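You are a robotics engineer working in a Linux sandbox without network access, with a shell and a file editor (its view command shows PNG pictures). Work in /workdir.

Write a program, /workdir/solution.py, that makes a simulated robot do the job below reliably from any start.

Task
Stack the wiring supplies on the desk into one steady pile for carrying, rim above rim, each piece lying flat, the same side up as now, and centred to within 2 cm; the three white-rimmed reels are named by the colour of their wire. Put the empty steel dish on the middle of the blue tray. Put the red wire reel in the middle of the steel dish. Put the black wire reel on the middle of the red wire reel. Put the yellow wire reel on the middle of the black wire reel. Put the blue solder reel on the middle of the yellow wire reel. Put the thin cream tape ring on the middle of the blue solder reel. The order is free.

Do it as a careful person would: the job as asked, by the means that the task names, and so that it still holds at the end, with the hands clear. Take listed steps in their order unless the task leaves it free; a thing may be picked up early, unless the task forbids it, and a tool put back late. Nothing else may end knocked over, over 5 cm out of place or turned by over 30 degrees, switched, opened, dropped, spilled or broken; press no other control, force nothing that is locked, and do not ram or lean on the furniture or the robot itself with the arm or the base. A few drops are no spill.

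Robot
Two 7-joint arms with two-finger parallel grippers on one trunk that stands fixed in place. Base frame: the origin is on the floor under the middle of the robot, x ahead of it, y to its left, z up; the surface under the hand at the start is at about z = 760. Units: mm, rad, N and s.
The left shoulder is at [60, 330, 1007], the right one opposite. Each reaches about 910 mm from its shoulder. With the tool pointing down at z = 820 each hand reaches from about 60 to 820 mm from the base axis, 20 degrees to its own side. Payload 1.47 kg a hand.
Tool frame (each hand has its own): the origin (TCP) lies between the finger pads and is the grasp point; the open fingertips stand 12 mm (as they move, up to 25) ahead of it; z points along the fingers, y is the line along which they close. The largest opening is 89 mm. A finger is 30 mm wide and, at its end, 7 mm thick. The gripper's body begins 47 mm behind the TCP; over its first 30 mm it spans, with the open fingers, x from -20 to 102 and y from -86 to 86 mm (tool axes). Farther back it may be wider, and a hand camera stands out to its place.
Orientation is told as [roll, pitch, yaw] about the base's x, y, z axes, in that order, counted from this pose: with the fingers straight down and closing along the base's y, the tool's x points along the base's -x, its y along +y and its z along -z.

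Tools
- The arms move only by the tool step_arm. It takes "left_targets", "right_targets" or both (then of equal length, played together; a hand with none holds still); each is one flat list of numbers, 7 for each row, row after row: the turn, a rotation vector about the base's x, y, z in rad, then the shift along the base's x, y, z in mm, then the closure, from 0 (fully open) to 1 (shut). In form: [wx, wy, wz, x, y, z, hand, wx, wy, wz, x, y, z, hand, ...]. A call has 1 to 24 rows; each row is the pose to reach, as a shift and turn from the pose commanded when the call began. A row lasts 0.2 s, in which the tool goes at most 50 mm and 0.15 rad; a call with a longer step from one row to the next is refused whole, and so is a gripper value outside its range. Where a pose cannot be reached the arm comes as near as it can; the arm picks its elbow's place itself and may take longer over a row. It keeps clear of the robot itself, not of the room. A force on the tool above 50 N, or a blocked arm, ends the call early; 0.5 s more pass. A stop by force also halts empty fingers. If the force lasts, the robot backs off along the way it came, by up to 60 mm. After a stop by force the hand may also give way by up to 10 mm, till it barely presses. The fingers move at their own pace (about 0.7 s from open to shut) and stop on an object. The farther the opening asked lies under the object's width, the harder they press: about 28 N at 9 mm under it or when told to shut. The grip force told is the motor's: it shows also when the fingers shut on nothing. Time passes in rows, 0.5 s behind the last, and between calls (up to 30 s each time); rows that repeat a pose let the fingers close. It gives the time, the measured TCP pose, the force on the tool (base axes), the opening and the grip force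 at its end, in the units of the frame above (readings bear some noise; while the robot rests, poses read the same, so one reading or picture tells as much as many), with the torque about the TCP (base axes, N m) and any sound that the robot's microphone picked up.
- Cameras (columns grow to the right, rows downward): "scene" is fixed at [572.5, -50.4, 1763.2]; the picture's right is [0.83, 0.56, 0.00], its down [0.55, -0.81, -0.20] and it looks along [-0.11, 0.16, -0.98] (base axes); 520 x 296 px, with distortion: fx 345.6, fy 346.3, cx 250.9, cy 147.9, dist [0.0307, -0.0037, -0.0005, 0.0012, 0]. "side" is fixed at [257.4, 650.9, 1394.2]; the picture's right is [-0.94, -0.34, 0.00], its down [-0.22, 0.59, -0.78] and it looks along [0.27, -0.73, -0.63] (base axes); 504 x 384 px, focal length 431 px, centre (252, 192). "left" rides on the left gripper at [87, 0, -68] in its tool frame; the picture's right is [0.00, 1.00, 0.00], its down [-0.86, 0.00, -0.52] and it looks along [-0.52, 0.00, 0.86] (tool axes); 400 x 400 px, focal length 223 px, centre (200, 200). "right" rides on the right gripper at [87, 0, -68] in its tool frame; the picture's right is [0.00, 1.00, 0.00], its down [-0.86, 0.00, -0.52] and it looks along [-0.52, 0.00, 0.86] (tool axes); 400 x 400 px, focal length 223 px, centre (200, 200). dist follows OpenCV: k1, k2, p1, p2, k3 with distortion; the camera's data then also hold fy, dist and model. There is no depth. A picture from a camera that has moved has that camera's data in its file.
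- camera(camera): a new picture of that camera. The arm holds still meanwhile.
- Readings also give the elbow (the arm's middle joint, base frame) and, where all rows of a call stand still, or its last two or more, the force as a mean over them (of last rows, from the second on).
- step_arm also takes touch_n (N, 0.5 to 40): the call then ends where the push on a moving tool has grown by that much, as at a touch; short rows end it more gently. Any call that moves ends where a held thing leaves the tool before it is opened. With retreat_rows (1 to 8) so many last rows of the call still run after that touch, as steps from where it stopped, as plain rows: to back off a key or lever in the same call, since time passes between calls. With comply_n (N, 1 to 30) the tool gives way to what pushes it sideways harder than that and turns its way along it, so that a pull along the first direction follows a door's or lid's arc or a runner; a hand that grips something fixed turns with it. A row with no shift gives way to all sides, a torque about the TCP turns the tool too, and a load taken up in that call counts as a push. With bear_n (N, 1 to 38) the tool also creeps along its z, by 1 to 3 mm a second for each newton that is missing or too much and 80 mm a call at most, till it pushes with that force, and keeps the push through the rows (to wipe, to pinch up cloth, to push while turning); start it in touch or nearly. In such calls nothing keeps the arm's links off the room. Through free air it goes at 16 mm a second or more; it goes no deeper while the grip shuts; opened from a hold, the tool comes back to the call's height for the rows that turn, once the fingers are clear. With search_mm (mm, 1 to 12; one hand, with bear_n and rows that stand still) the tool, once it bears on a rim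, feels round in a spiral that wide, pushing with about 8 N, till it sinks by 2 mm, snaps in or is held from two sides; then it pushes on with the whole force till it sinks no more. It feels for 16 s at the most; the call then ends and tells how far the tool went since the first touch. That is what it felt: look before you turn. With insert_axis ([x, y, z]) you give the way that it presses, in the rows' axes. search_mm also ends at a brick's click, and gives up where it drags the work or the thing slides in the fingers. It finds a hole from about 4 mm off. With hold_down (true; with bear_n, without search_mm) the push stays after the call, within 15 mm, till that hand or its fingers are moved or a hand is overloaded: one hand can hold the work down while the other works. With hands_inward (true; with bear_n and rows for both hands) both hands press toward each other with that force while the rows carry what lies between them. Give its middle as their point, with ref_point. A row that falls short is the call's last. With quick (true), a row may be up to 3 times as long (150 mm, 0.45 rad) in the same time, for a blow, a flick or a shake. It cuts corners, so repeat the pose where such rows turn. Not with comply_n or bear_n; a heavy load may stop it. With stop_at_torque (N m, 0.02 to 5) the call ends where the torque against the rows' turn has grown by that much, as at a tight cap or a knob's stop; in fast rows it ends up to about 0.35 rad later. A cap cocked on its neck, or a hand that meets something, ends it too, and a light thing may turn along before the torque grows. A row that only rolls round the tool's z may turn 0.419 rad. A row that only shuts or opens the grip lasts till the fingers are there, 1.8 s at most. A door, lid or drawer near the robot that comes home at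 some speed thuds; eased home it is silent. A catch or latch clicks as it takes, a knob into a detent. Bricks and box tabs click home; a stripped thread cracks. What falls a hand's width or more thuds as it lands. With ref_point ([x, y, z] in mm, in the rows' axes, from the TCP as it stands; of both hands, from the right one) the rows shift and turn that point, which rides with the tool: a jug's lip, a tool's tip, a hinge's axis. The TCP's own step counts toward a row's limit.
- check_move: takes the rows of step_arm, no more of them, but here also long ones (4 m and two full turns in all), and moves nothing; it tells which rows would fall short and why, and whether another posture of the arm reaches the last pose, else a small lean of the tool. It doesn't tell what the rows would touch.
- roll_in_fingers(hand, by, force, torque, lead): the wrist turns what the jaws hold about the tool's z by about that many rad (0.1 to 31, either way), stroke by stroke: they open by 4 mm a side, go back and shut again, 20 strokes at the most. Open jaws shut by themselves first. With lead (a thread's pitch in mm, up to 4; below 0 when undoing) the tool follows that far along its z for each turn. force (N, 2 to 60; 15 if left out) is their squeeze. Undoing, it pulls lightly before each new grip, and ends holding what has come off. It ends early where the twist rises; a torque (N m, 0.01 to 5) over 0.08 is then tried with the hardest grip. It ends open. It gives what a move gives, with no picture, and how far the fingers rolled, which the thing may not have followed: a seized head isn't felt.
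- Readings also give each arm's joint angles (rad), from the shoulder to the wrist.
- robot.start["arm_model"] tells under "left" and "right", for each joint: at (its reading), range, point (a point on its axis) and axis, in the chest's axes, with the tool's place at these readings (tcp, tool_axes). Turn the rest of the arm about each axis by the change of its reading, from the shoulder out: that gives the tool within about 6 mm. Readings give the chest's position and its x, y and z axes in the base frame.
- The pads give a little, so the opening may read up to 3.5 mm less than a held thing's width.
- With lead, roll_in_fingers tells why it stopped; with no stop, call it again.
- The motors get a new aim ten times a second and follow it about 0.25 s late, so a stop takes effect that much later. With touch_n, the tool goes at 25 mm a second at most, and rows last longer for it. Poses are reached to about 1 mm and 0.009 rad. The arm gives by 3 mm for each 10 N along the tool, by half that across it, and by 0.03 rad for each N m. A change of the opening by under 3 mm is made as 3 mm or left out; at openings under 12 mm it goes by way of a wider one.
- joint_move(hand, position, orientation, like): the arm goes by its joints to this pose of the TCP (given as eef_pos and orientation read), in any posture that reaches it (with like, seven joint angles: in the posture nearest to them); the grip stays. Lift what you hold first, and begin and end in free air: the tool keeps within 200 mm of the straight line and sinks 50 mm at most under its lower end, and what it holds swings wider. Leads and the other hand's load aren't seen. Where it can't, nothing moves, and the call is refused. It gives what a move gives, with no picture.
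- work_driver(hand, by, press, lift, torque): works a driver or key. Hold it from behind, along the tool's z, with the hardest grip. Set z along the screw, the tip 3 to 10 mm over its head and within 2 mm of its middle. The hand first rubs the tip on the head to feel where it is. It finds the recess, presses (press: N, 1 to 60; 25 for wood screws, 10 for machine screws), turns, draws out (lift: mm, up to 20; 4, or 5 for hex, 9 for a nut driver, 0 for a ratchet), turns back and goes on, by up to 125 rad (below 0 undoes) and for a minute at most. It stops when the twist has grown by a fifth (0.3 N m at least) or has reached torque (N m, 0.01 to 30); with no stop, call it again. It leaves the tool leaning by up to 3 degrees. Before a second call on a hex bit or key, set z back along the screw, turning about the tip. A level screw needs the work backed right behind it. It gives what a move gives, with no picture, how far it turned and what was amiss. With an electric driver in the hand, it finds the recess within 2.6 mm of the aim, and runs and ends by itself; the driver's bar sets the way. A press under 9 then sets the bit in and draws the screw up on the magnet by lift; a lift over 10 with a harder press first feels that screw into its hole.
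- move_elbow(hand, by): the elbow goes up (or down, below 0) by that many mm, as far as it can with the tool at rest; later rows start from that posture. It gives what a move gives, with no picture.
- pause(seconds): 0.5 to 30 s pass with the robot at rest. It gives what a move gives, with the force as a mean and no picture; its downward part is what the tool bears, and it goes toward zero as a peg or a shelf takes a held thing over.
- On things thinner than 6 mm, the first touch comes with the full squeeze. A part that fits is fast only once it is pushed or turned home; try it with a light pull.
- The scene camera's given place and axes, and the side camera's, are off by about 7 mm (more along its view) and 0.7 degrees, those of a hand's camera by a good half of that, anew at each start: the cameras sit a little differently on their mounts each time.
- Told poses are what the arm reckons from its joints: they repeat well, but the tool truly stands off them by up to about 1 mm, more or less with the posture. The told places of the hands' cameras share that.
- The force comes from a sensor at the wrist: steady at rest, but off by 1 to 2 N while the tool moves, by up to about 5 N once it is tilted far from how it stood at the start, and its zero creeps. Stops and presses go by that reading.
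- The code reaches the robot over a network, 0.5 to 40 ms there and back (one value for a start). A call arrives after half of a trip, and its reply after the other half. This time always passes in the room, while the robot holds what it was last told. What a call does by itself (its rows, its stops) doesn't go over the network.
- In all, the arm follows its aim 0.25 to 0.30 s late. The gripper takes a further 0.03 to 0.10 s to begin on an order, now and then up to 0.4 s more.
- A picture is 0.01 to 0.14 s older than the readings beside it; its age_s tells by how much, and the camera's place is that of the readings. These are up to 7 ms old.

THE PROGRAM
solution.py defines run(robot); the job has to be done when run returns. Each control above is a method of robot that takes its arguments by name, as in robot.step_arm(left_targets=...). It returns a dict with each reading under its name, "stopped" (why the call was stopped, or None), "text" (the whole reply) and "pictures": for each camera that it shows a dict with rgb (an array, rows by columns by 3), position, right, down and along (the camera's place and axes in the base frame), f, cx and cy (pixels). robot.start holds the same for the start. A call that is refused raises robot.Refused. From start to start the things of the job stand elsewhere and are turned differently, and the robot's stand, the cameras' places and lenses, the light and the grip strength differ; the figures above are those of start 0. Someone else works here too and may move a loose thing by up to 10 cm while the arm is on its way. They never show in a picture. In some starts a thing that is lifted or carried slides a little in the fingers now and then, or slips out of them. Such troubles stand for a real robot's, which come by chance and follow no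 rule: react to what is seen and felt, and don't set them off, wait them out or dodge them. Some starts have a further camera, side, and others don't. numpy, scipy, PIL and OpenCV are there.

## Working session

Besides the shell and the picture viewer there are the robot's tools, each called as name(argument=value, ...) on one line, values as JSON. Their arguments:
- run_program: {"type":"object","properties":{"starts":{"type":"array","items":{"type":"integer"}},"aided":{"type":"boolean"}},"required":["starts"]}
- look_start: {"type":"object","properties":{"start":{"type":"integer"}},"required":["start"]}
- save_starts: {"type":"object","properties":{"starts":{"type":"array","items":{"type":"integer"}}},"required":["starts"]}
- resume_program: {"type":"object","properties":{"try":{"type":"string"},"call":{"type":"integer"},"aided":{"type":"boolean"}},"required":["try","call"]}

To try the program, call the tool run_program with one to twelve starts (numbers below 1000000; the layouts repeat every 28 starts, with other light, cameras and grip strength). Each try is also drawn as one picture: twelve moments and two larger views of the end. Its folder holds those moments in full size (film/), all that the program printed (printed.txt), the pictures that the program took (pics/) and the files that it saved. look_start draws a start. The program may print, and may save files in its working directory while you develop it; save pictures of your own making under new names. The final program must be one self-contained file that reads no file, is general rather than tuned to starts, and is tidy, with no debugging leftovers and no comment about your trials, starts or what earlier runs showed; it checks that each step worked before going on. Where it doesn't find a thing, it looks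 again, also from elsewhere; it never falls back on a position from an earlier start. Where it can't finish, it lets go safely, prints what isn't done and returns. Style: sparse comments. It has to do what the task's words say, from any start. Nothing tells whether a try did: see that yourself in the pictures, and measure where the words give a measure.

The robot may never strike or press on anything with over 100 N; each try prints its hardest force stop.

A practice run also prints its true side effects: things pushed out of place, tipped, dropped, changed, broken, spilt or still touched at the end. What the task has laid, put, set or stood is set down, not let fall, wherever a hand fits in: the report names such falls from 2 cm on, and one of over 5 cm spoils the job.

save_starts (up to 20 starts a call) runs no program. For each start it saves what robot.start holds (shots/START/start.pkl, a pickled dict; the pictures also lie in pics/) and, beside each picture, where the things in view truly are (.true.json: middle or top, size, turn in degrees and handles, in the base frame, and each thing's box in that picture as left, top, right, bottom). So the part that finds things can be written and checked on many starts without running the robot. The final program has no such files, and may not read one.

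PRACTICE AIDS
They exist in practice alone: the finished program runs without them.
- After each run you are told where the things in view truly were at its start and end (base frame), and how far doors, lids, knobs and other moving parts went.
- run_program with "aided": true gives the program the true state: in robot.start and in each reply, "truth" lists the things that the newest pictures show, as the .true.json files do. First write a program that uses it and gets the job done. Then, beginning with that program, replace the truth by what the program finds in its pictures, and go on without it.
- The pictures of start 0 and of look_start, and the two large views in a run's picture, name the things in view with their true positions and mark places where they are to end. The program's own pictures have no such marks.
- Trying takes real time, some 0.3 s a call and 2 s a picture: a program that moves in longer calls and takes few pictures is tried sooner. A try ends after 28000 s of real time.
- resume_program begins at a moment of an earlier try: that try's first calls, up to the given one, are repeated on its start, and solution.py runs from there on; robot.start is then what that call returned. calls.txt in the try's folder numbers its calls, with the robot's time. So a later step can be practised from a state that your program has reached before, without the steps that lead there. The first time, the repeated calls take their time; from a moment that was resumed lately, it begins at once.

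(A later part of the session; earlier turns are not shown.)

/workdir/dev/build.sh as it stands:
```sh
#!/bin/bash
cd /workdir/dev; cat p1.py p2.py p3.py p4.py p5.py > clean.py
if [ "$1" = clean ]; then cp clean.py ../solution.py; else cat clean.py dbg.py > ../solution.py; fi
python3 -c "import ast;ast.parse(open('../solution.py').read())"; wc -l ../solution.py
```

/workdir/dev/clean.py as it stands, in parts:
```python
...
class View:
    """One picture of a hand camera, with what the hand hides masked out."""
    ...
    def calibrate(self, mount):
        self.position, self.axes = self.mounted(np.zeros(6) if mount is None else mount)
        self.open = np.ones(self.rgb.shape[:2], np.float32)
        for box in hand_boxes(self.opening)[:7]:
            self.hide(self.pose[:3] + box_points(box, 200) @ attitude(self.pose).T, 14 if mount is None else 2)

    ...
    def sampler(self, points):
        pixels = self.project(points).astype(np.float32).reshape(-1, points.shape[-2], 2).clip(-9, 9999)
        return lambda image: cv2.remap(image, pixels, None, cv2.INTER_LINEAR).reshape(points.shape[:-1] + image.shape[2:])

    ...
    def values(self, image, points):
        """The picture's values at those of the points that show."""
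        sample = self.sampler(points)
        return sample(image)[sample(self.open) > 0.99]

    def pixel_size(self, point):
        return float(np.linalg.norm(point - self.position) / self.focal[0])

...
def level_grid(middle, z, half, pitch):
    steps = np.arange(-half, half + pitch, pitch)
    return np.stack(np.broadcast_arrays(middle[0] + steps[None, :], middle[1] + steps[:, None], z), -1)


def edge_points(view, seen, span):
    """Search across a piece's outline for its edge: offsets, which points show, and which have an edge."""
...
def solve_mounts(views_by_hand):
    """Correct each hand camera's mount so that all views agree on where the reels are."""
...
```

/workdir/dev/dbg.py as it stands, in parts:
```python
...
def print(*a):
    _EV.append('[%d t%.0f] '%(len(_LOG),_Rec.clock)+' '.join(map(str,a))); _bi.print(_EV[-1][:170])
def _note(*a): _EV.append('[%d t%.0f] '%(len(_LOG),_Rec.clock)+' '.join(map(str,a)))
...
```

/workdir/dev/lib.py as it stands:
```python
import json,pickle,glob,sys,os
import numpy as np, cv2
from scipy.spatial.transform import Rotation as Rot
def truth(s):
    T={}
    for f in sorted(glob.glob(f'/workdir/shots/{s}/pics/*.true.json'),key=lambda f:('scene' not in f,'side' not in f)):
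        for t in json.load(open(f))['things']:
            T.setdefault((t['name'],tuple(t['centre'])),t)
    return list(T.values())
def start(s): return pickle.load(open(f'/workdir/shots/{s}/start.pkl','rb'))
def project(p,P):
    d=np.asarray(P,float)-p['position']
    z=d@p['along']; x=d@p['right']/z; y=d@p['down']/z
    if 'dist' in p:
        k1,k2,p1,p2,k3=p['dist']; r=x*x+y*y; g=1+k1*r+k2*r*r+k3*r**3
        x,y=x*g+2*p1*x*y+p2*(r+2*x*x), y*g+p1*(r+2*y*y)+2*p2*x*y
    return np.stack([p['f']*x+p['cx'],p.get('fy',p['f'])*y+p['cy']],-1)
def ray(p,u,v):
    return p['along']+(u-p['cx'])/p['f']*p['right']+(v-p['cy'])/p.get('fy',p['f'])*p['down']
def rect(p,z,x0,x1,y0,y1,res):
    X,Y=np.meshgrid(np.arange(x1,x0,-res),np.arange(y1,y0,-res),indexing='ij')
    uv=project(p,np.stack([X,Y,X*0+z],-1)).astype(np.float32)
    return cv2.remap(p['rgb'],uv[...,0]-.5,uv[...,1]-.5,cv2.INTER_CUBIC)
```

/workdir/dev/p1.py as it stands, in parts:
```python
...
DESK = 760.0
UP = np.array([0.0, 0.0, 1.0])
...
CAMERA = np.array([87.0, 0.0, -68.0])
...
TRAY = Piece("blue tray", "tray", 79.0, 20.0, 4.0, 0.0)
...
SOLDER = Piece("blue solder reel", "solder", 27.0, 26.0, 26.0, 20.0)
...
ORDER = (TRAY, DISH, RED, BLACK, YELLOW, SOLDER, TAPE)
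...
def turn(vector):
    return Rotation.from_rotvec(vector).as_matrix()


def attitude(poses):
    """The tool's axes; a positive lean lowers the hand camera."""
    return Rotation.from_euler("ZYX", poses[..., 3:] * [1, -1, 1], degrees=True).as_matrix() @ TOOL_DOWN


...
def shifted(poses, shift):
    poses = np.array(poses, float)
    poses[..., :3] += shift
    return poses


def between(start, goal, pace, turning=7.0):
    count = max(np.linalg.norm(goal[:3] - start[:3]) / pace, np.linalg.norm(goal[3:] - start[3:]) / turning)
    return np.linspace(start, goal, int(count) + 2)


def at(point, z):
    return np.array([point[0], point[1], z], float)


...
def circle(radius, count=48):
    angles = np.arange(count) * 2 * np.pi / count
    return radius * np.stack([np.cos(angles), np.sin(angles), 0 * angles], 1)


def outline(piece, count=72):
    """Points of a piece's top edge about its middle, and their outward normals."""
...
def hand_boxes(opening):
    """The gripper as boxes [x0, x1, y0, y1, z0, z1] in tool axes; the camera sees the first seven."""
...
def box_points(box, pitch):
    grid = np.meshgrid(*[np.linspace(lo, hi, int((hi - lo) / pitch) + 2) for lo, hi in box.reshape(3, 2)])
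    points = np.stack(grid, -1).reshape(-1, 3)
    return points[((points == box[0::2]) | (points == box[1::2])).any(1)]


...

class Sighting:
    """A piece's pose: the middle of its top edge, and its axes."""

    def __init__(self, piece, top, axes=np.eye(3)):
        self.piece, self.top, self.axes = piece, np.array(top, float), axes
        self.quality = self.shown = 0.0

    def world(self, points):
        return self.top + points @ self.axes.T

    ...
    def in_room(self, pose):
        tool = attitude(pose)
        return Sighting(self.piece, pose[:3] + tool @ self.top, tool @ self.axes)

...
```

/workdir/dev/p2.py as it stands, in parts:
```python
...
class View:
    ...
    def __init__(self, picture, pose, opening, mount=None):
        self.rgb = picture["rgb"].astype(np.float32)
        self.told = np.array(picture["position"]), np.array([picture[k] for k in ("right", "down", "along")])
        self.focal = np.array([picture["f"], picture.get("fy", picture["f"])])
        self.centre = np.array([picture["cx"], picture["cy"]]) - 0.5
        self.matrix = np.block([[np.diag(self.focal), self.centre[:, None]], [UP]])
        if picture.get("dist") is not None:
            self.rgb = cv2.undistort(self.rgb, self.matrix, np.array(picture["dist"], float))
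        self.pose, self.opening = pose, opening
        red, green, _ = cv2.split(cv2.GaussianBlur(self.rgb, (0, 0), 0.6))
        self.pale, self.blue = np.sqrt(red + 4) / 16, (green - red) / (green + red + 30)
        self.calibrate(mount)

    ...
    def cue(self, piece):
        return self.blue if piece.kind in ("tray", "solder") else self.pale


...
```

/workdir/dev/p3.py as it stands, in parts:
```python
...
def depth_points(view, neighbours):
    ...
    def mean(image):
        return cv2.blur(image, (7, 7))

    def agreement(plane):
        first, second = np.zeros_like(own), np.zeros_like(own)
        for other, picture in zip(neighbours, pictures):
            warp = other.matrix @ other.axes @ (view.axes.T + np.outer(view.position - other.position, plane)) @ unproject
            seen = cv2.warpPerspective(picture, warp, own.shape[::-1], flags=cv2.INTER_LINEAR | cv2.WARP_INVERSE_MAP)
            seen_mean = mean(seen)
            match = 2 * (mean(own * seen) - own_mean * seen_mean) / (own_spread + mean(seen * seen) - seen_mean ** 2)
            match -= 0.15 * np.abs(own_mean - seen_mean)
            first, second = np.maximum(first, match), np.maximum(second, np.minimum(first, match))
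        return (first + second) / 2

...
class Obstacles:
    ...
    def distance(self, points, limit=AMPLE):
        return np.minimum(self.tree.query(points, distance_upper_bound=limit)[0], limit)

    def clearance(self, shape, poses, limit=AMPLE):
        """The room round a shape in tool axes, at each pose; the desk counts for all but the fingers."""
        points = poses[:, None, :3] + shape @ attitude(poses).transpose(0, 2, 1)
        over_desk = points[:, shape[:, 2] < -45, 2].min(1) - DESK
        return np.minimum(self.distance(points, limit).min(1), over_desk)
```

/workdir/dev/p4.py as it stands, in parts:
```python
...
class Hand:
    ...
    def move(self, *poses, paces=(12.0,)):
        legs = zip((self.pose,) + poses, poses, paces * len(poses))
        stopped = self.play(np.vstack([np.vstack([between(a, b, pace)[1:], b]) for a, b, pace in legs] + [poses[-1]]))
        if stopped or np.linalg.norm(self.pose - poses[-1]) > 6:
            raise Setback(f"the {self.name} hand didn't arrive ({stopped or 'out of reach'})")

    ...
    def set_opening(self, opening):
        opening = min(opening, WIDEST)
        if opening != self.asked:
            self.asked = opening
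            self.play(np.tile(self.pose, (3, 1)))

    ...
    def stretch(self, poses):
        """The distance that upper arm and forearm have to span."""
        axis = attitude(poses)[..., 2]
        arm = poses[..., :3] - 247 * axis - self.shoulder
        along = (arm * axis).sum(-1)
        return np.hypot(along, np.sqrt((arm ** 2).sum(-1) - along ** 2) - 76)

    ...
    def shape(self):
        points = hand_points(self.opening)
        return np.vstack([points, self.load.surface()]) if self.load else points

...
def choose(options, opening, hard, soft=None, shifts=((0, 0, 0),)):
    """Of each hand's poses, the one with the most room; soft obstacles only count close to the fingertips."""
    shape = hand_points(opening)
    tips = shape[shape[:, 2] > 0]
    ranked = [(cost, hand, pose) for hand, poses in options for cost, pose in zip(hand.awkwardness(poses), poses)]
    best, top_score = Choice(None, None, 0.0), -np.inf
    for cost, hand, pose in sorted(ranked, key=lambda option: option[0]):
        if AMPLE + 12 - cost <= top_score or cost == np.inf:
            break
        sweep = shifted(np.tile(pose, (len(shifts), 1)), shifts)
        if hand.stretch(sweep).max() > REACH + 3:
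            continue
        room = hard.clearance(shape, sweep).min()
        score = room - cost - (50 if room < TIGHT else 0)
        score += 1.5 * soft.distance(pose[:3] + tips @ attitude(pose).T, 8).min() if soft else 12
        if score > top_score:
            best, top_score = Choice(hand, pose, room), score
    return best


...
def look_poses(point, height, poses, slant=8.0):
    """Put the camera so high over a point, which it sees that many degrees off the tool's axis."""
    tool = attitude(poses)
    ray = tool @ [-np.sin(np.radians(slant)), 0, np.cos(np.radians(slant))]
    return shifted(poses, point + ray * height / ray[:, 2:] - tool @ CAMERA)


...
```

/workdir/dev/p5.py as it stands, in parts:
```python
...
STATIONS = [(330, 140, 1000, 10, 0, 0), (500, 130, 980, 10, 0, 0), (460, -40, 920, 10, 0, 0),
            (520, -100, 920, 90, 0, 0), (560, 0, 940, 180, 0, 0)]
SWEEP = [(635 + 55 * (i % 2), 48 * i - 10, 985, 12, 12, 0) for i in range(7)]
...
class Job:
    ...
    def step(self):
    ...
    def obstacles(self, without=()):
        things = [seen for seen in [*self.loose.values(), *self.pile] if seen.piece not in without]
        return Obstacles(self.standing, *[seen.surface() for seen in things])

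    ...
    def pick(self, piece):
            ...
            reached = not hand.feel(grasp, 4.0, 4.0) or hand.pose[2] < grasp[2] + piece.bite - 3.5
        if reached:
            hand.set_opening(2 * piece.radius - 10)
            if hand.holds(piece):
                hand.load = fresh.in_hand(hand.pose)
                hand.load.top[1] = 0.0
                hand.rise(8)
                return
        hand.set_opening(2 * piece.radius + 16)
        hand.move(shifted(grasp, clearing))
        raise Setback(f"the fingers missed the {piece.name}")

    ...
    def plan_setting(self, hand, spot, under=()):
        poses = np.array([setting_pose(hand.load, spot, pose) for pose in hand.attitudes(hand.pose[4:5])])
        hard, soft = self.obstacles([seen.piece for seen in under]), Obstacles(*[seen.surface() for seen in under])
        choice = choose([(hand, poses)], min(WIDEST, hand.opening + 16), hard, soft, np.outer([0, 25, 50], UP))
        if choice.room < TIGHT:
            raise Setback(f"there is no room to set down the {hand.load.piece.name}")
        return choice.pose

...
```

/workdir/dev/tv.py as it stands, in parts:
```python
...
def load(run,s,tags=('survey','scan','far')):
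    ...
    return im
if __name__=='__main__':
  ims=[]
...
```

```bash
cd /workdir/dev; cat > rp.py <<'E'
import sys,time
from lib import *
exec(''.join(open(f'/workdir/dev/p{i}.py').read() for i in range(1,6)))
np.set_printoptions(suppress=True,precision=1,linewidth=200)
class End(Exception): pass
def runlog(run): return pickle.load(open(glob.glob(f'/workdir/runs/{run}*/log.pkl')[0],'rb'))
class Replay:
    def __init__(s,run,upto=10**9): s.start,s.log,s.views=runlog(run); s.i=0; s.upto=upto
    def __getattr__(s,n):
        def f(**k):
            if s.i>=min(s.upto,len(s.log)) or s.log[s.i][0]!=n: raise End(s.i)
            s.i+=1; return s.log[s.i-1][2]
        return f
def replay(run,upto=10**9,steps=10**9):
    r=Replay(run,upto); j=Job(r)
    try:
        for _ in range(steps):
            try:
                if j.step(): break
            except Setback as e:
                print(r.i,e); j.pile_in_doubt|=isinstance(e,Slip)
    except End as e: print('end',e)
    return j,r
def views(run,mounts=None):
    st,L,V=runlog(run); out={}
    for i,tag,h,pose,w in V:
        v=View(L[i][2]['pictures'][h],pose,w,mounts and mounts[h]); v.tag=tag; v.hand=h; out[i]=v
    return out
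def calibrated(run):
    V=views(run); T=[[v for v in list(V.values())[:2*len(STATIONS+SWEEP)] if v.hand==h] for h in('right','left')]
    M=dict(zip(('right','left'),solve_mounts(T)))
    for v in V.values(): v.calibrate(M[v.hand])
    return V
def plot(solid,flat,F,sc=1.):
    im=np.zeros((int(800*sc),int(1000*sc),3),np.uint8)
    def put(Q,col):
        i=((1000-Q[:,0])*sc).astype(int); j=((500-Q[:,1])*sc).astype(int); m=(i>=0)&(i<im.shape[0]-3)&(j>=0)&(j<im.shape[1]-3)
        for a in range(int(3*sc)):
            for b in range(int(3*sc)): im[i[m]+a,j[m]+b]=col[m]
    put(flat,np.full((len(flat),3),110))
    Q=solid[np.argsort(solid[:,2])]
    if len(Q): put(Q,cv2.applyColorMap(np.clip((Q[:,2:]-740)/220*255,0,255).astype(np.uint8),cv2.COLORMAP_JET)[:,0])
    for s in F: cv2.circle(im,(int((500-s.top[1])*sc),int((1000-s.top[0])*sc)),int(s.piece.radius*sc),(255,255,255))
    return im
def montage(V,ids,cols=4,sc=1.,out='o.png'):
    ims=[]
    for i in ids:
        im=cv2.resize(V[i].rgb.clip(0,255).astype(np.uint8),None,fx=sc,fy=sc,interpolation=cv2.INTER_AREA if sc<1 else cv2.INTER_CUBIC); cv2.putText(im,f'{i} {V[i].tag}',(3,14),0,.5,(255,255,0)); ims.append(im)
    while len(ims)%cols: ims.append(ims[0]*0)
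    cv2.imwrite(out,np.vstack([np.hstack(ims[i:i+cols]) for i in range(0,len(ims),cols)])[:,:,::-1])
if __name__=='__main__':
    V=views(sys.argv[1]); a,b=map(int,sys.argv[2].split('-')); montage(V,[i for i in V if a<=i<=b],int(sys.argv[3]),float(sys.argv[4]))
E
cat > t4.py <<'E'
from rp import *
j,r=replay('007_start7',steps=4)
h=j.hands[1]; print(r.i,h.pose,h.load.top,h.load.in_room(h.pose).foot)
cv2.imwrite('o.png',plot(j.standing,j.lying,[*j.loose.values(),*j.pile],.8))
s=j.pile[-1]; pose=j.plan_setting(h,s.top-16*UP,j.pile); lo=look_poses(s.top,150,pose[None])[0]; print(lo)
O=j.obstacles(); P=between(h.pose,lo,40); print(O.clearance(h.shape(),shifted(P,100*UP)),O.clearance(h.shape(),P),h.stretch(P))
E
python3 t4.py
```

```text
63 [344.5 237.1 801.2  20.2  -0.   -0.2] [0.1 0.  2. ] [344.4 237.  767.2]
[ 624.3 -253.2 1660.    20.    -0.     0. ]
[25. 25. 25. 25. 25. 25. 25. 25. 25. 25. 25. 25. 25. 25. 25. 25. 25. 25. 25. 25. 25. 25. 25. 25. 25. 25. 25.] [25. 25. 25. 25. 25. 25. 25. 25. 25. 25. 25. 25. 25. 25. 25. 25. 25. 25. 25. 25. 25. 25. 25. 25. 25. 25. 25.] [ 226.6  250.4  277.8  307.6  339.3  372.5  406.7  441.8  477.5  513.8  550.5  587.5  624.8  662.4  700.2  738.1  776.2  814.5  852.8  891.3  929.8  968.4 1007.1 1045.8 1084.6 1123.4 1162.3]
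```

View /workdir/dev/o.png

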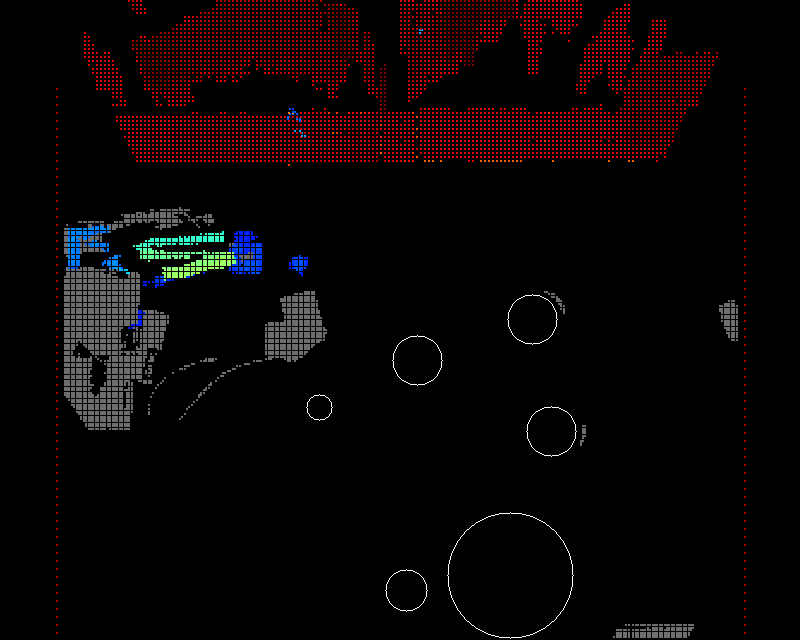

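```bash
cd /workdir/dev; python3 - <<'E'
s=open('p4.py').read()
s=s.replace("return shifted(poses, point + ray * height / ray[:, 2:] - tool @ CAMERA)","return np.c_[point + ray * height / ray[:, 2:] - tool @ CAMERA, poses[:, 3:]]")
open('p4.py','w').write(s)
s=open('p5.py').read()
s=s.replace("""        hand.set_opening(2 * piece.radius + 16)
        hand.move(shifted(grasp, clearing))
""","""        else:
            self.lying = np.vstack([self.lying, fingertips(hand.pose, hand.opening)])
        hand.set_opening(2 * piece.radius + 16)
        hand.move(shifted(grasp, clearing))
""")
open('p5.py','w').write(s)
s=open('p4.py').read()
s=s.replace("""    tips = shape[shape[:, 2] > 0]
""","").replace("soft.distance(pose[:3] + tips @ attitude(pose).T, 8).min()","soft.distance(fingertips(pose, opening), 8).min()")
open('p4.py','w').write(s)
s=open('p1.py').read()
s=s.replace("""class Sighting:""","""def fingertips(pose, opening):
    return pose[:3] + np.vstack([box_points(box, 5) for box in hand_boxes(opening)[[0, 3]]]) @ attitude(pose).T


class Sighting:""")
open('p1.py','w').write(s)
s=open('dbg.py').read()
s=s.replace("_bi.print(_EV[-1][:170])","len(_EV)>1 and _EV[-1]==_EV[-2] or _bi.print(_EV[-1][:170])")
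open('dbg.py','w').write(s)
E
./build.sh
```

```text
1089 ../solution.py
```

run_program(starts=[7,0])

```text
start 7: the program ran to its end; ended at 355 s after 181 calls; force stops 0; side effects: none; picture: runs/008_start7/film.png
truly, at the start (base frame, mm): steel dish middle [345.0, 237.0, 776.0], turned 14.0 degrees; parts tray middle [284.0, -139.0, 770.0], turned 131.0 degrees; wire reel middle [549.0, -23.0, 776.0], turned -98.0 degrees; wire reel middle [460.0, -190.0, 776.0], turned 90.0 degrees; wire reel middle [600.0, -167.0, 776.0], turned 128.0 degrees; solder reel middle [262.0, -9.0, 773.0], turned -59.0 degrees; tape roll middle [490.0, 99.0, 762.0], turned -39.0 degrees; charging lead middle [467.0, 281.0, 762.0]; charging lead plug middle [548.0, 236.0, 763.0], turned -82.0 degrees; screen wipe middle [575.0, 150.0, 763.0], its own corners [[599.0, 134.0, 762.0], [596.0, 169.0, 762.0], [551.0, 166.0, 767.0], [555.0, 131.0, 771.0]], 100% lying open; screen wipe middle [578.0, 129.0, 762.0], its own corners [[618.0, 123.0, 760.0], [570.0, 168.0, 761.0], [540.0, 134.0, 771.0], [586.0, 89.0, 762.0]], 100% lying open; screen wipe middle [601.0, 121.0, 761.0], its own corners [[639.0, 108.0, 761.0], [628.0, 151.0, 760.0], [564.0, 134.0, 765.0], [575.0, 91.0, 763.0]], 100% lying open; lens protector pack middle [668.0, 254.0, 807.0], turned 105.0 degrees; microfibre cloth middle [397.0, -418.0, 761.0], its own corners [[498.0, -498.0, 761.0], [479.0, -322.0, 761.0], [302.0, -340.0, 761.0], [321.0, -516.0, 761.0]], 100% lying open; lens film card middle [571.0, 330.0, 761.0], turned 75.0 degrees; screen wipe middle [599.0, -416.0, 761.0], its own corners [[625.0, -417.0, 763.0], [616.0, -397.0, 763.0], [574.0, -416.0, 761.0], [583.0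, -436.0, 761.0]], 100% lying open
truly, at the end (base frame, mm): steel dish middle [287.0, -137.0, 780.0], turned 14.0 degrees; parts tray middle [285.0, -138.0, 770.0], turned 131.0 degrees; wire reel middle [287.0, -136.0, 784.0], turned -99.0 degrees; wire reel middle [288.0, -135.0, 816.0], turned 119.0 degrees; wire reel middle [289.0, -135.0, 848.0], turned 159.0 degrees; solder reel middle [290.0, -135.0, 877.0], turned 1.0 degrees; tape roll middle [289.0, -133.0, 892.0], turned -78.0 degrees; microfibre cloth middle [397.0, -418.0, 761.0], its own corners [[498.0, -498.0, 761.0], [479.0, -322.0, 761.0], [302.0, -340.0, 761.0], [321.0, -516.0, 761.0]], 100% lying open; charging lead middle [467.0, 281.0, 762.0]; charging lead plug middle [548.0, 236.0, 763.0], turned -82.0 degrees; screen protector sleeve middle [556.0, 375.0, 763.0], turned 85.0 degrees; lens film card middle [571.0, 330.0, 761.0], turned 75.0 degrees; screen protector sleeve middle [577.0, 378.0, 765.0], turned 84.0 degrees
truly, parts that move: flight stack case lid turns from 0 (shut) to 170 (open) degrees: -0 at the start, -0 to -0 on the way, -0 at the end; first drone motor bell turns from 0 (shut) to 360 (open) degrees: -0 at the start, -0 to -0 on the way, -0 at the end; second drone motor bell turns from 0 (shut) to 360 (open) degrees: 0 at the start, 0 to 0 on the way, 0 at the end
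[163 t322] Setback: the blue solder reel is not where it was
[181 t355] The pile is complete.
calls 181 pics 52 cpu 28 wall 256

start 0: the program ran to its end; ended at 364 s after 186 calls; force stops 0; side effects: none; picture: runs/008_start0/film.png
truly, at the start (base frame, mm): steel dish middle [408.0, 169.0, 776.0], turned -32.0 degrees; parts tray middle [490.0, -20.0, 770.0], turned 90.0 degrees; wire reel middle [608.0, 42.0, 776.0], turned 145.0 degrees; wire reel middle [494.0, -149.0, 776.0], turned 57.0 degrees; wire reel middle [652.0, -72.0, 776.0], turned -37.0 degrees; solder reel middle [319.0, -18.0, 773.0], turned -108.0 degrees; tape roll middle [827.0, 124.0, 762.0], turned 13.0 degrees; microfibre cloth middle [447.0, -418.0, 761.0], its own corners [[548.0, -498.0, 761.0], [529.0, -322.0, 761.0], [352.0, -340.0, 761.0], [371.0, -516.0, 761.0]], 100% lying open; screen wipe middle [649.0, -416.0, 761.0], its own corners [[675.0, -417.0, 763.0], [666.0, -397.0, 763.0], [624.0, -416.0, 761.0], [633.0, -436.0, 761.0]], 100% lying open; charging lead middle [517.0, 281.0, 762.0]; charging lead plug middle [598.0, 236.0, 763.0], turned -82.0 degrees; screen wipe middle [625.0, 150.0, 763.0], its own corners [[649.0, 134.0, 762.0], [646.0, 169.0, 762.0], [601.0, 166.0, 767.0], [605.0, 131.0, 771.0]], 100% lying open; screen wipe middle [628.0, 129.0, 762.0], its own corners [[668.0, 123.0, 760.0], [620.0, 168.0, 761.0], [590.0, 134.0, 771.0], [636.0, 89.0, 762.0]], 100% lying open; screen wipe middle [651.0, 121.0, 761.0], its own corners [[689.0, 108.0, 761.0], [678.0, 151.0, 760.0], [614.0, 134.0, 765.0], [625.0, 91.0, 763.0]], 100% lying open; lens film card middle [621.0, 330.0, 761.0], turned 75.0 degrees; lens protector pack middle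 [718.0, 254.0, 807.0], turned 105.0 degrees
truly, at the end (base frame, mm): steel dish middle [495.0, -19.0, 780.0], turned -49.0 degrees; parts tray middle [492.0, -20.0, 770.0], turned 90.0 degrees; wire reel middle [493.0, -18.0, 784.0], turned 135.0 degrees; wire reel middle [496.0, -17.0, 816.0], turned 128.0 degrees; wire reel middle [496.0, -16.0, 848.0], turned -28.0 degrees; solder reel middle [497.0, -16.0, 877.0], turned -129.0 degrees; tape roll middle [495.0, -15.0, 892.0], turned -9.0 degrees; microfibre cloth middle [447.0, -418.0, 761.0], its own corners [[548.0, -498.0, 761.0], [529.0, -322.0, 761.0], [352.0, -340.0, 761.0], [371.0, -516.0, 761.0]], 100% lying open; charging lead middle [517.0, 281.0, 762.0]; video signal meter middle [540.0, 570.0, 992.0], turned 85.0 degrees
truly, parts that move: flight stack case lid turns from 0 (shut) to 170 (open) degrees: -0 at the start, -0 to -0 on the way, -0 at the end; first drone motor bell turns from 0 (shut) to 360 (open) degrees: -0 at the start, -0 to -0 on the way, -0 at the end; second drone motor bell turns from 0 (shut) to 360 (open) degrees: 0 at the start, 0 to 0 on the way, 0 at the end
[73 t157] Setback: the steel dish didn't come to rest where it should
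[186 t364] The pile is complete.
calls 186 pics 53 cpu 35 wall 265
```

```bash
cd /workdir; cat runs/008_start0/events.txt | grep -v route | cut -c1-200 | awk 'NR<32 || /tape/ || NR>75'; echo; grep -v route runs/008_start7/events.txt | sed -n '5,14p;60,80p' | cut -c1-200; cd dev; python3 rp.py 008_start0 66-90 5 0.9
```

```text
[52 t89] first_survey ([[0.0, -4.3, 1.9, 2.7, 2.1, 1.8], [-1.2, 4.5, -4.9, 6.7, 1.3, -4.5]], {'yellow wire reel': [652.5, -72.7], 'red wire reel': [608.4, 41.4], 'black wire reel': [494.5, -149.6], 'b
[56 t123] recount (1, [488.6, -18.8, 780.0], [488.6, -18.8, 780.0]) cpu0.3
[56 t123] plan_grasp ('steel dish', 'left', [408.3, 168.1, 793.0, 10.0, 0.0, 0.0], 25.0) cpu0.0
[61 t137] recognise ('steel dish', ([409.2, 168.0, 792.0], 94.4, 100.0)) cpu0.0
[63 t140] feel (False, 'goal', [409.2, 168.0, 793.0, 10.0, 0.0, 0.0], 'short', [-0.1, 0.4, -0.4]) cpu0.0
[65 t143] pick ('steel dish', [(81.7, [408.8, 167.9, 800.5, 10.0, 0.1, 0.0])]) cpu0.2
[65 t143] plan_setting [489.1, -18.8, 797.2, 0.0, 0.1, 0.0] cpu0.0
[67 t147] measure_load ([-0.2, -1.2, 1.0], 'tilt', 0.4) cpu0.0
[69 t151] measure_load ([1.0, -1.7, -0.1], 'tilt', 1.2) cpu0.0
[71 t155]    stop: stopped in row 11 (left hand): the force on the tool changed by as much as was asked; the commanded pose now lies on the row's line, as far along as t
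[72 t156] feel (True, 'goal', [496.0, -17.6, 788.8, 0.1, -0.3, -0.2], 'short', [-0.4, -0.3, 16.5]) cpu0.0
[73 t157] Setback: the steel dish didn't come to rest where it should
[75 t161] measure_load ([-0.2, -1.1, 1.0], 'tilt', 7.7) cpu0.0
[75 t161] recount (1, [493.5, -18.8, 780.0], [493.5, -18.8, 780.0]) cpu0.3
[75 t161] plan_setting [493.4, -17.4, 797.0, 0.0, -7.8, 0.0] cpu0.0
[77 t164] measure_load ([0.3, -1.2, 0.7], 'tilt', 1.3) cpu0.0
[79 t168] measure_load ([0.5, -1.3, -0.0], 'tilt', 1.9) cpu0.0
[81 t172]    stop: stopped in row 14 (left hand): the force on the tool changed by as much as was asked; the commanded pose now lies on the row's line, as far along as t
[82 t173] feel (True, 'goal', [496.4, -18.3, 788.9, 0.1, -7.7, 0.0], 'short', [0.2, 0.2, 9.2]) cpu0.0
[86 t178] stack ('steel dish', [495.0, -20.2, 780.0], [495.9, -20.1, 796.0]) cpu0.3
[86 t178] plan_grasp ('red wire reel', 'left', [608.4, 41.4, 802.9, 10.0, 0.0, 0.0], 25.0) cpu0.0
[89 t182] recognise ('red wire reel', ([609.6, 41.2, 792.0], 98.6, 100.0)) cpu0.0
[91 t185] feel (False, 'goal', [609.6, 41.2, 802.9, 10.0, 0.0, 0.0], 'short', [-0.4, -0.2, -0.1]) cpu0.0
[93 t188] pick ('red wire reel', [(61.6, [609.2, 40.3, 811.3, 10.1, -0.2, -0.3])]) cpu0.1
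[93 t188] plan_setting [495.6, -20.2, 811.2, 0.0, -0.2, 0.0] cpu0.1
[95 t191] measure_load ([0.2, -1.5, 10.4], 'tilt', 0.4) cpu0.0
[97 t194] measure_load ([0.1, -1.4, 10.0], 'tilt', 0.4) cpu0.0
[98 t198]    stop: stopped in row 18 (left hand): the force on the tool changed by as much as was asked; the commanded pose now lies on the row's line, as far along as t
[99 t199] feel (True, 'goal', [495.9, -19.2, 803.0, -0.1, -0.0, 0.2], 'short', [0.5, -0.3, 14.2]) cpu0.0
[103 t204] stack ('red wire reel', [495.8, -20.4, 796.0], [495.3, -19.0, 800.0]) cpu0.2
[103 t204] plan_grasp ('black wire reel', 'right', [494.5, -149.6, 787.9, -70.0, 0.0, 0.0], 25.0) cpu0.0
[158 t302] plan_grasp ('tape ring', 'left', [825.6, 122.0, 789.9, 20.0, 35.0, 0.0], 16.1) cpu0.1
[164 t318] recognise ('tape ring', ([830.1, 123.8, 765.0], 97.2, 100.0)) cpu0.0
[169 t327] pick ('tape ring', [(32.0, [825.7, 122.7, 797.9, 19.8, 34.9, 0.1])]) cpu0.4
[180 t347] stack ('tape ring', [498.3, -17.1, 890.0], [498.8, -16.6, 895.0]) cpu0.8

[61 t137] feel (False, 'goal', [344.0, 237.8, 793.0, 20.0, 0.0, 0.0], 'short', [0.4, -0.1, -0.4]) cpu0.0
[63 t140] pick ('steel dish', [(81.1, [344.6, 236.9, 800.1, 20.5, 0.2, -0.0])]) cpu0.2
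[63 t140] plan_setting [281.6, -138.1, 796.9, 20.0, 0.2, 0.0] cpu0.0
[66 t148] measure_load ([1.0, 1.0, 0.1], 'tilt', 0.8) cpu0.0
[68 t151] measure_load ([2.8, 1.0, -1.3], 'tilt', 1.6) cpu0.0
[70 t156]    stop: stopped in row 15 (left hand): the force on the tool changed by as much as was asked; the commanded pose now lies on the row's line, as far along as t
[71 t157] feel (True, 'goal', [285.9, -136.5, 787.7, 19.7, 0.2, 0.2], 'short', [0.4, -0.4, 9.6]) cpu0.0
[75 t161] stack ('steel dish', [282.1, -136.9, 780.0], [285.8, -136.2, 796.0]) cpu0.4
[75 t161] plan_grasp ('red wire reel', 'right', [549.6, -22.0, 802.9, 0.0, 0.0, 0.0], 25.0) cpu0.0
[81 t179] recognise ('red wire reel', ([549.6, -22.1, 792.0], 98.6, 100.0)) cpu0.0
[163 t322] Setback: the blue solder reel is not where it was
[165 t325] measure_load ([-0.0, 0.0, 21.5], 'tilt', 0.2) cpu0.0
[165 t325] recount (6, [285.0, -134.5, 780.0], [289.9, -133.3, 890.0]) cpu0.2
[165 t325] plan_setting [289.8, -133.2, 916.5, -30.0, 0.2, 0.0] cpu0.1
[167 t329] measure_load ([-0.0, 0.0, 21.5], 'tilt', 0.2) cpu0.0
[169 t332] measure_load ([-0.0, 0.0, 21.5], 'tilt', 0.2) cpu0.0
[170 t334]    stop: stopped in row 8 (left hand): the force on the tool changed by as much as was asked; the commanded pose now lies on the row's line, as far along as th
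[171 t335] feel (True, 'goal', [289.3, -133.3, 909.5, -29.8, 0.2, -0.1], 'short', [0.4, -0.0, 6.9]) cpu0.0
[175 t339] stack ('tape ring', [289.4, -133.4, 890.0], [288.5, -131.9, 895.0]) cpu0.3
[180 t352] recount (7, [285.3, -134.7, 780.0], [289.6, -132.4, 895.0]) cpu0.3
[181 t355] The pile is complete.
```

View /workdir/dev/o.png

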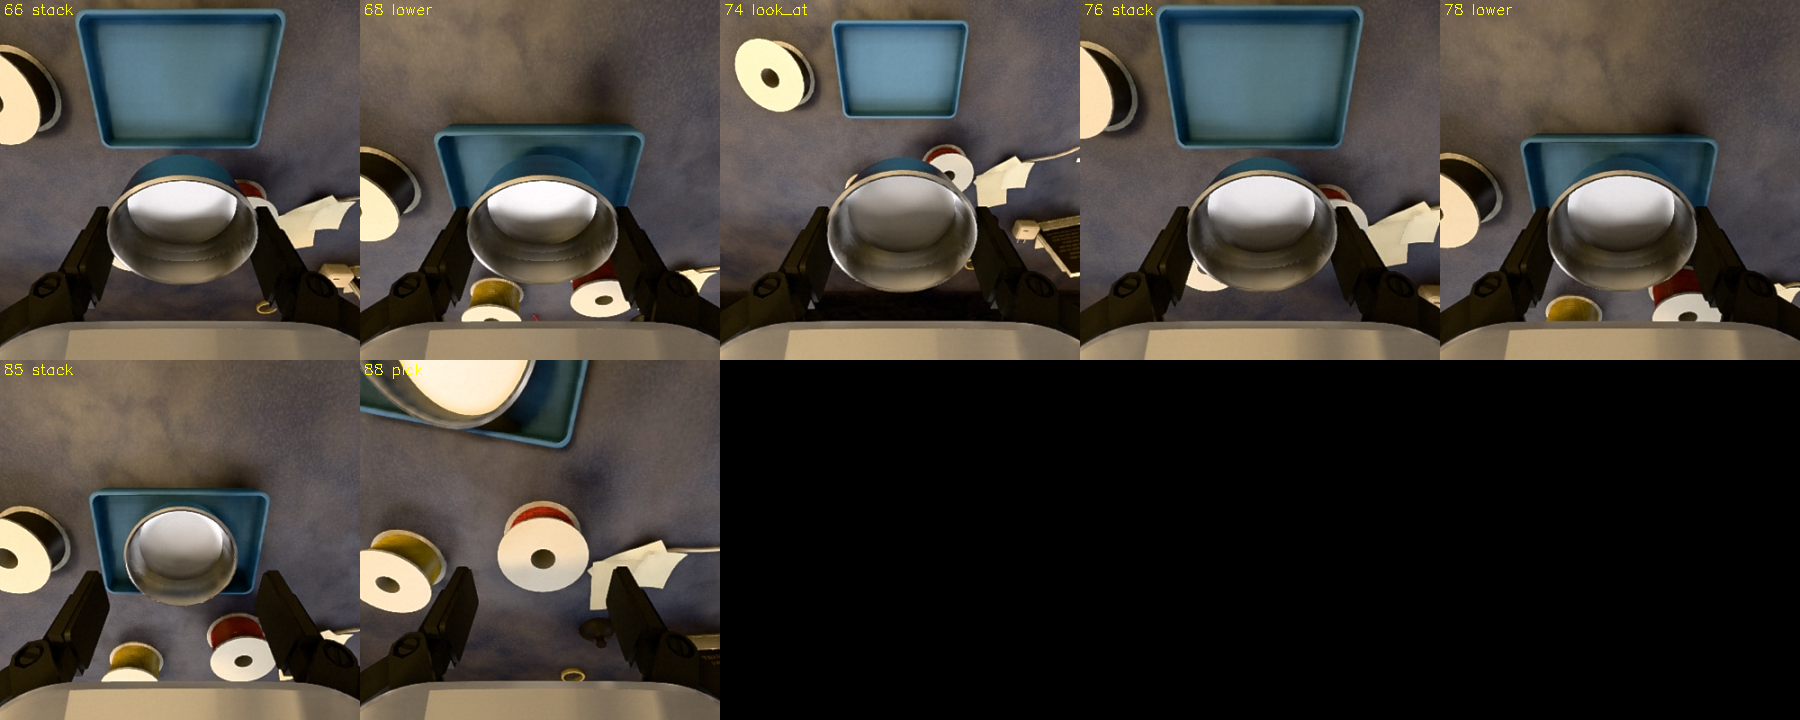

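View /workdir/runs/008_start0/film.png

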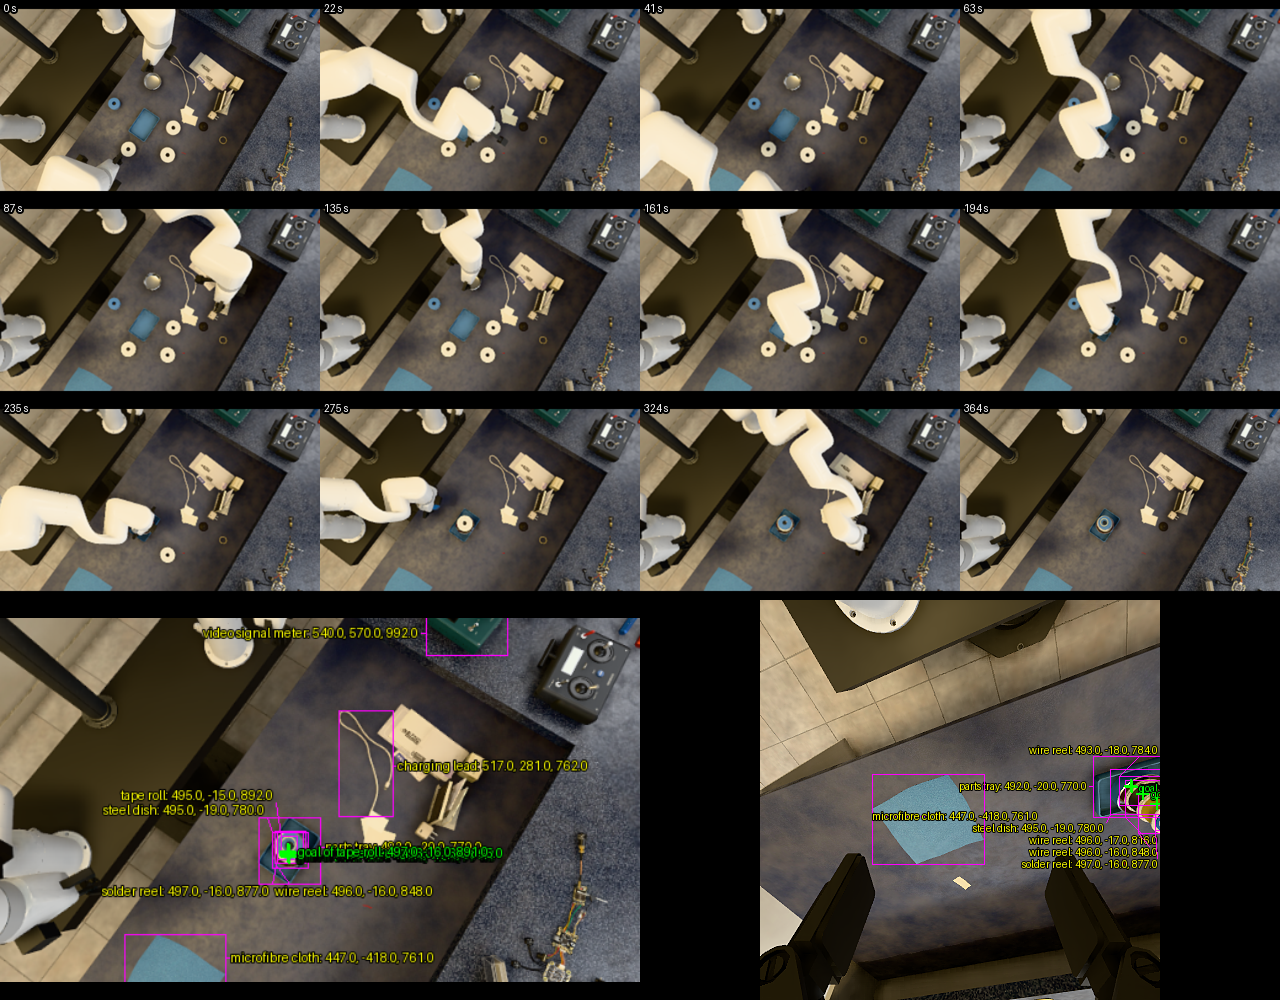

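```bash
cd /workdir/dev; cat > t5.py <<'E'
from rp import *
def tr(s):
    T=truth(s%28); g=lambda n:[t for t in T if t['name']==n]
    return dict(zip(ORDER,g('parts tray')+g('steel dish')+g('wire reel')+g('solder reel')+g('tape roll')))
if __name__=='__main__':
  for run,s in(('008_start0',0),('008_start7',7)):
    V=calibrated(run); T=tr(s); print(T[TRAY])
    for i,v in V.items():
        if i>70: break
        t=T[TRAY]; seen=Sighting(TRAY,at(t['centre'],780),turn(np.radians(t['turn'] if 'turn' in t else t['turn_deg'])*UP))
        f,n,o,sh,g=edge_points(v,seen,9)
        if sh.mean()>.6:
            tw=(v.position-seen.world(f))@seen.axes; sl=(tw*n).sum(1)/tw[:,2]
            print(i,v.tag,'px%.1f'%v.pixel_size(seen.top),[('%.1f/%.1f'%(np.median(o[k*18:k*18+18][g[k*18:k*18+18]]),sl[k*18+9]) if g[k*18:k*18+18].any() else None) for k in range(4)])
    for P in ORDER[1:]:
        out=[]
        for i,v in V.items():
            seen=Sighting(P,at(T[P]['centre'],DESK+P.height))
            if v.pixel_size(seen.top)>1.2 or (i>55 and v.tag!='pick'): continue
            f,n,o,sh,g=edge_points(v,seen,4)
            if g.mean()>.85:
                c=np.linalg.lstsq(np.c_[n[g,:2],np.ones(g.sum())],o[g],rcond=None)[0]; out.append((v.tag[0],*c.round(1).tolist()))
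        print(P.name,out)
E
python3 t5.py;  python3 rp.py 008_start7 160-172 4 1
```

```text
{'name': 'parts tray', 'centre': [490.0, -20.0, 770.0], 'size': [130.0, 90.0, 20.0], 'yaw': 90.0, 'tilt': 0, 'foot_top_z': [760.0, 780.0], 'box': [209, 161, 259, 215]}Traceback (most recent call last):
  File "/workdir/dev/t5.py", line 10, in <module>
    t=T[TRAY]; seen=Sighting(TRAY,at(t['centre'],780),turn(np.radians(t['turn'] if 'turn' in t else t['turn_deg'])*UP))
                                                                                                    ~^^^^^^^^^^^^
KeyError: 'turn_deg'
```

View /workdir/dev/o.png

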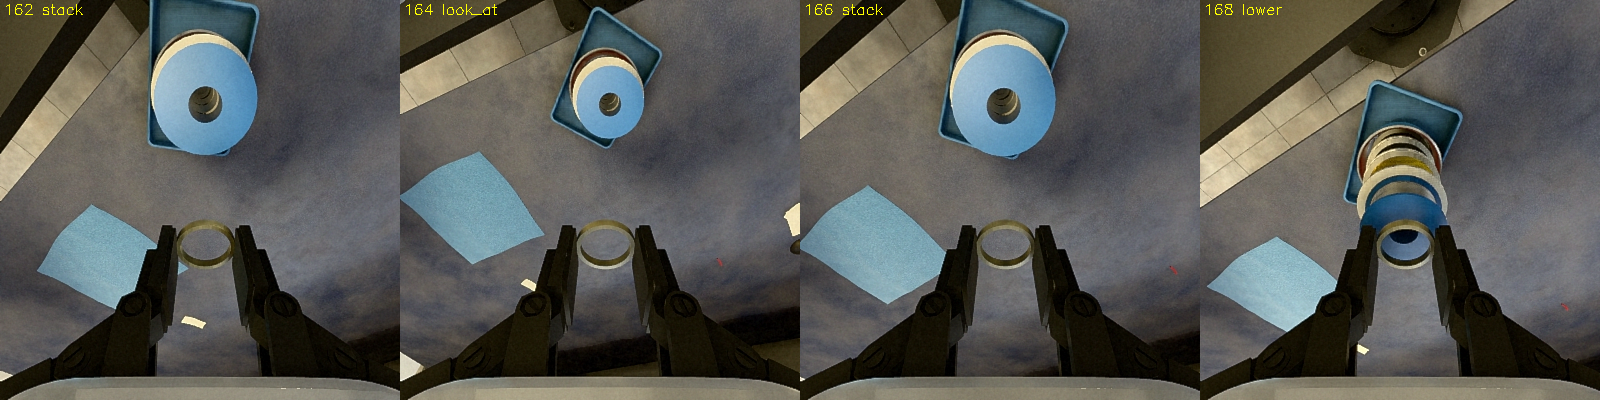

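```bash
cd /workdir/dev; sed -i "s/t\['turn'\] if 'turn' in t else t\['turn_deg'\]/t['yaw']/; s/; print(T\[TRAY\])//" t5.py; python3 - <<'E'
s=open('p2.py').read()
s=s.replace("""        red, green, _ = cv2.split(cv2.GaussianBlur(self.rgb, (0, 0), 0.6))
        self.pale, self.blue = np.sqrt(red + 4) / 16, (green - red) / (green + red + 30)
""","""        red, green, blue = cv2.split(cv2.GaussianBlur(self.rgb, (0, 0), 0.6))
        self.pale, self.blue = np.sqrt(red + 4) / 16, (green - red) / (green + red + 30)
        self.bright_blue = np.sqrt(blue + 4) / 10 - self.pale
""")
s=s.replace("""        return self.blue if piece.kind in ("tray", "solder") else self.pale""","""        return {TRAY: self.blue, SOLDER: self.bright_blue}.get(piece, self.pale)""")
open('p2.py','w').write(s)
E
python3 t5.py; python3 t3.py | grep -E "solder|tape sup"
```

```text
2 tour px1.8 ['-2.6/-0.6', '-0.9/0.7', '2.6/0.1', '-2.4/-1.0']
4 tour px1.3 ['-2.8/-0.6', '2.1/0.1', '2.4/0.1', '-2.5/-0.5']
6 tour px1.1 ['0.7/0.0', '0.5/0.3', '-2.2/-0.7', '-2.6/-0.8']
8 tour px1.3 ['-1.4/0.7', '-2.7/-0.4', '-3.4/-1.3', '-2.6/-0.1']
10 tour px1.2 ['0.6/-0.2', '-3.0/-0.9', '-2.5/-0.4', '0.6/0.5']
28 tour px1.8 ['1.5/0.3', '-0.8/0.6', '-3.5/-0.7', '-4.0/-1.0']
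30 tour px1.4 ['0.8/0.2', '0.8/0.1', '-2.3/-0.7', '-2.3/-0.4']
32 tour px1.1 ['-3.2/-0.5', '0.1/0.3', '-2.4/-0.1', '-1.9/-0.7']
34 tour px1.2 ['-4.1/-1.1', '-3.8/-0.3', '0.2/0.4', '-2.0/-0.1']
36 tour px1.3 ['-0.5/-0.2', '-4.3/-0.8', '-1.9/-0.4', '1.0/0.4']
55 look_at px1.0 ['-0.3/-0.3', '0.5/-0.1', '-2.3/-0.3', '-2.7/-0.3']
66 stack px0.7 ['-0.5/-0.4', '-4.2/-0.1', '-2.1/-0.4', '1.4/-0.4']
68 lower px0.6 ['-1.3/-0.5', '-0.5/0.3', '-1.7/-0.5', None]
steel dish [('t', -0.0, -0.7, 0.2), ('p', 1.1, -1.0, -0.0)]
red wire reel [('t', -0.3, -0.5, 0.4), ('t', 0.4, -1.1, 0.8), ('t', 0.2, -0.3, 0.4), ('t', 0.9, -1.7, 0.7), ('t', 0.7, -0.6, 0.7), ('t', -0.3, -0.6, 1.1), ('l', 0.2, -0.4, 0.4), ('p', 1.4, -0.9, 0.3)]
black wire reel [('t', 0.7, -0.6, 0.4), ('t', 0.6, -0.6, 0.5), ('l', 0.1, -0.4, 0.5), ('p', -0.2, -0.5, 0.4)]
yellow wire reel [('t', -0.2, -0.1, 0.4), ('t', 0.1, -0.7, 0.5), ('t', 0.2, -0.5, 0.4), ('t', 0.2, -0.8, 0.5), ('t', 0.4, -1.0, 0.4), ('t', 0.3, -1.4, 0.6), ('p', 0.5, -0.6, 0.3)]
blue solder reel [('p', -0.1, -0.5, 0.4)]
tape ring [('p', 2.8, -0.1, -0.1)]
2 tour px1.3 ['0.4/-0.1', '-3.1/-0.1', '-3.1/-0.3', '-2.2/-0.2']
54 look_at px1.0 ['0.6/-0.2', '-0.5/-0.1', '-2.9/-0.3', '-2.2/-0.3']
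65 stack px0.7 ['0.6/-0.4', '-0.2/-0.2', '-3.1/-0.5', '-0.7/-0.4']
67 lower px0.6 ['0.6/-0.3', '0.4/0.3', '-3.1/-0.9', '-5.3/-1.1']
steel dish [('p', -0.4, 0.9, 0.2)]
red wire reel [('t', 1.0, 0.2, 0.4), ('t', 0.3, 1.1, 0.7), ('t', 0.1, 1.0, 0.6), ('t', 0.9, 1.5, 0.5), ('p', 0.4, 0.8, 0.3)]
black wire reel [('t', 0.2, 0.3, 0.8), ('t', 0.7, 0.0, 0.5), ('p', 0.4, 0.7, 0.3)]
yellow wire reel [('t', 0.5, 0.7, 0.5), ('t', -0.6, 0.6, 0.9), ('t', 0.6, 0.5, 0.5), ('t', 0.1, 0.8, 0.7), ('p', 0.4, 0.8, 0.3)]
blue solder reel [('l', 0.3, 0.4, 0.4), ('p', 0.3, 0.6, 0.5)]
tape ring [('t', 1.4, 1.3, 0.1), ('t', 0.5, -0.2, 0.1), ('p', 0.8, 1.3, 0.0)]
solder look [([0.5, 0.7], 0.96, 1.0)] 
solder hover [([1.0, 0.9], 1.0, 1.0)] 
solder down [] 
solder lifted   held [ 2.4  1.3 -1.7] tilt 1.6 q1.00 s0.57 
solder support   held [ 2.3  1.4 -1.7] tilt 1.2 q1.00 s0.57 [([0.1, 1.4], 1.0, 1.0)]
solder over   held [ 2.2  1.  -1.8] tilt 1.7 q1.00 s0.57 []
solder set   held [ 2.3  1.2 -2.2] tilt 1.5 q1.00 s0.57 
solder check [([1.0, 1.3], 1.0, 1.0)] z 0.9 tilt 2.0 tray [([3.9, 0.5], 1.0, 0.61)]
tape support   held [-1.3  2.1  0. ] tilt 0.2 q0.39 s0.53 [([-0.4, 1.9], 1.0, 1.0)]
```

```bash
cd /workdir/dev; cat > t6.py <<'E'
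from t5 import *
np.set_printoptions(precision=2)
rows=[]
for run,s,ids in(('008_start0',0,(55,66)),('008_start7',7,(54,65))):
    V=calibrated(run); T=tr(s)
    for i in ids:
        v=V[i]; t=T[TRAY]; seen=Sighting(TRAY,at(t['centre'],780),turn(np.radians(t['yaw'])*UP))
        g=seen.world(level_grid([0,0],0,78,.35)); sm=v.sampler(g)
        rows.append(np.vstack([sm(v.rgb).clip(0,255)[60:-60],np.repeat((sm(v.blue)*600+40).clip(0,255)[60:-60,:,None],3,2)]))
        p,n=outline(TRAY)
        if i in(66,65):
          for k in range(4):
            o=np.arange(-8,5,1.); print(i,k,np.median(v.sampler(seen.world(p[k*18:k*18+18,None]+o[None,:,None]*n[k*18]))(v.blue),0))
cv2.imwrite('o.png',np.hstack(rows)[:,:,::-1])
E
python3 t6.py
```

```text
66 0 [ 0.29  0.27  0.25  0.24  0.21  0.16  0.13  0.08 -0.02 -0.05 -0.05 -0.05 -0.05]
66 1 [ 0.3   0.35  0.4   0.35  0.19  0.13  0.11 -0.03 -0.08 -0.09 -0.08  0.    0.  ]
66 2 [ 0.41  0.45  0.45  0.44  0.42  0.39  0.25  0.14  0.09  0.01 -0.06 -0.06 -0.06]
66 3 [ 0.21  0.26  0.28  0.28  0.27  0.25  0.23  0.19  0.15  0.11  0.04 -0.02 -0.03]
65 0 [ 0.23  0.28  0.3   0.29  0.27  0.24  0.18  0.15  0.12  0.02 -0.02 -0.03 -0.02]
65 1 [ 0.19  0.24  0.28  0.34  0.32  0.21  0.16  0.13  0.02 -0.03 -0.03 -0.03 -0.03]
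65 2 [ 0.37  0.35  0.32  0.31  0.28  0.2   0.14  0.09  0.04 -0.01 -0.02 -0.02 -0.02]
65 3 [ 0.3   0.31  0.31  0.29  0.28  0.25  0.2   0.15  0.12  0.04 -0.   -0.   -0.  ][ WARN:0@4.311] global loadsave.cpp:1063 imwrite_ Unsupported depth image for selected encoder is fallbacked to CV_8U.
```

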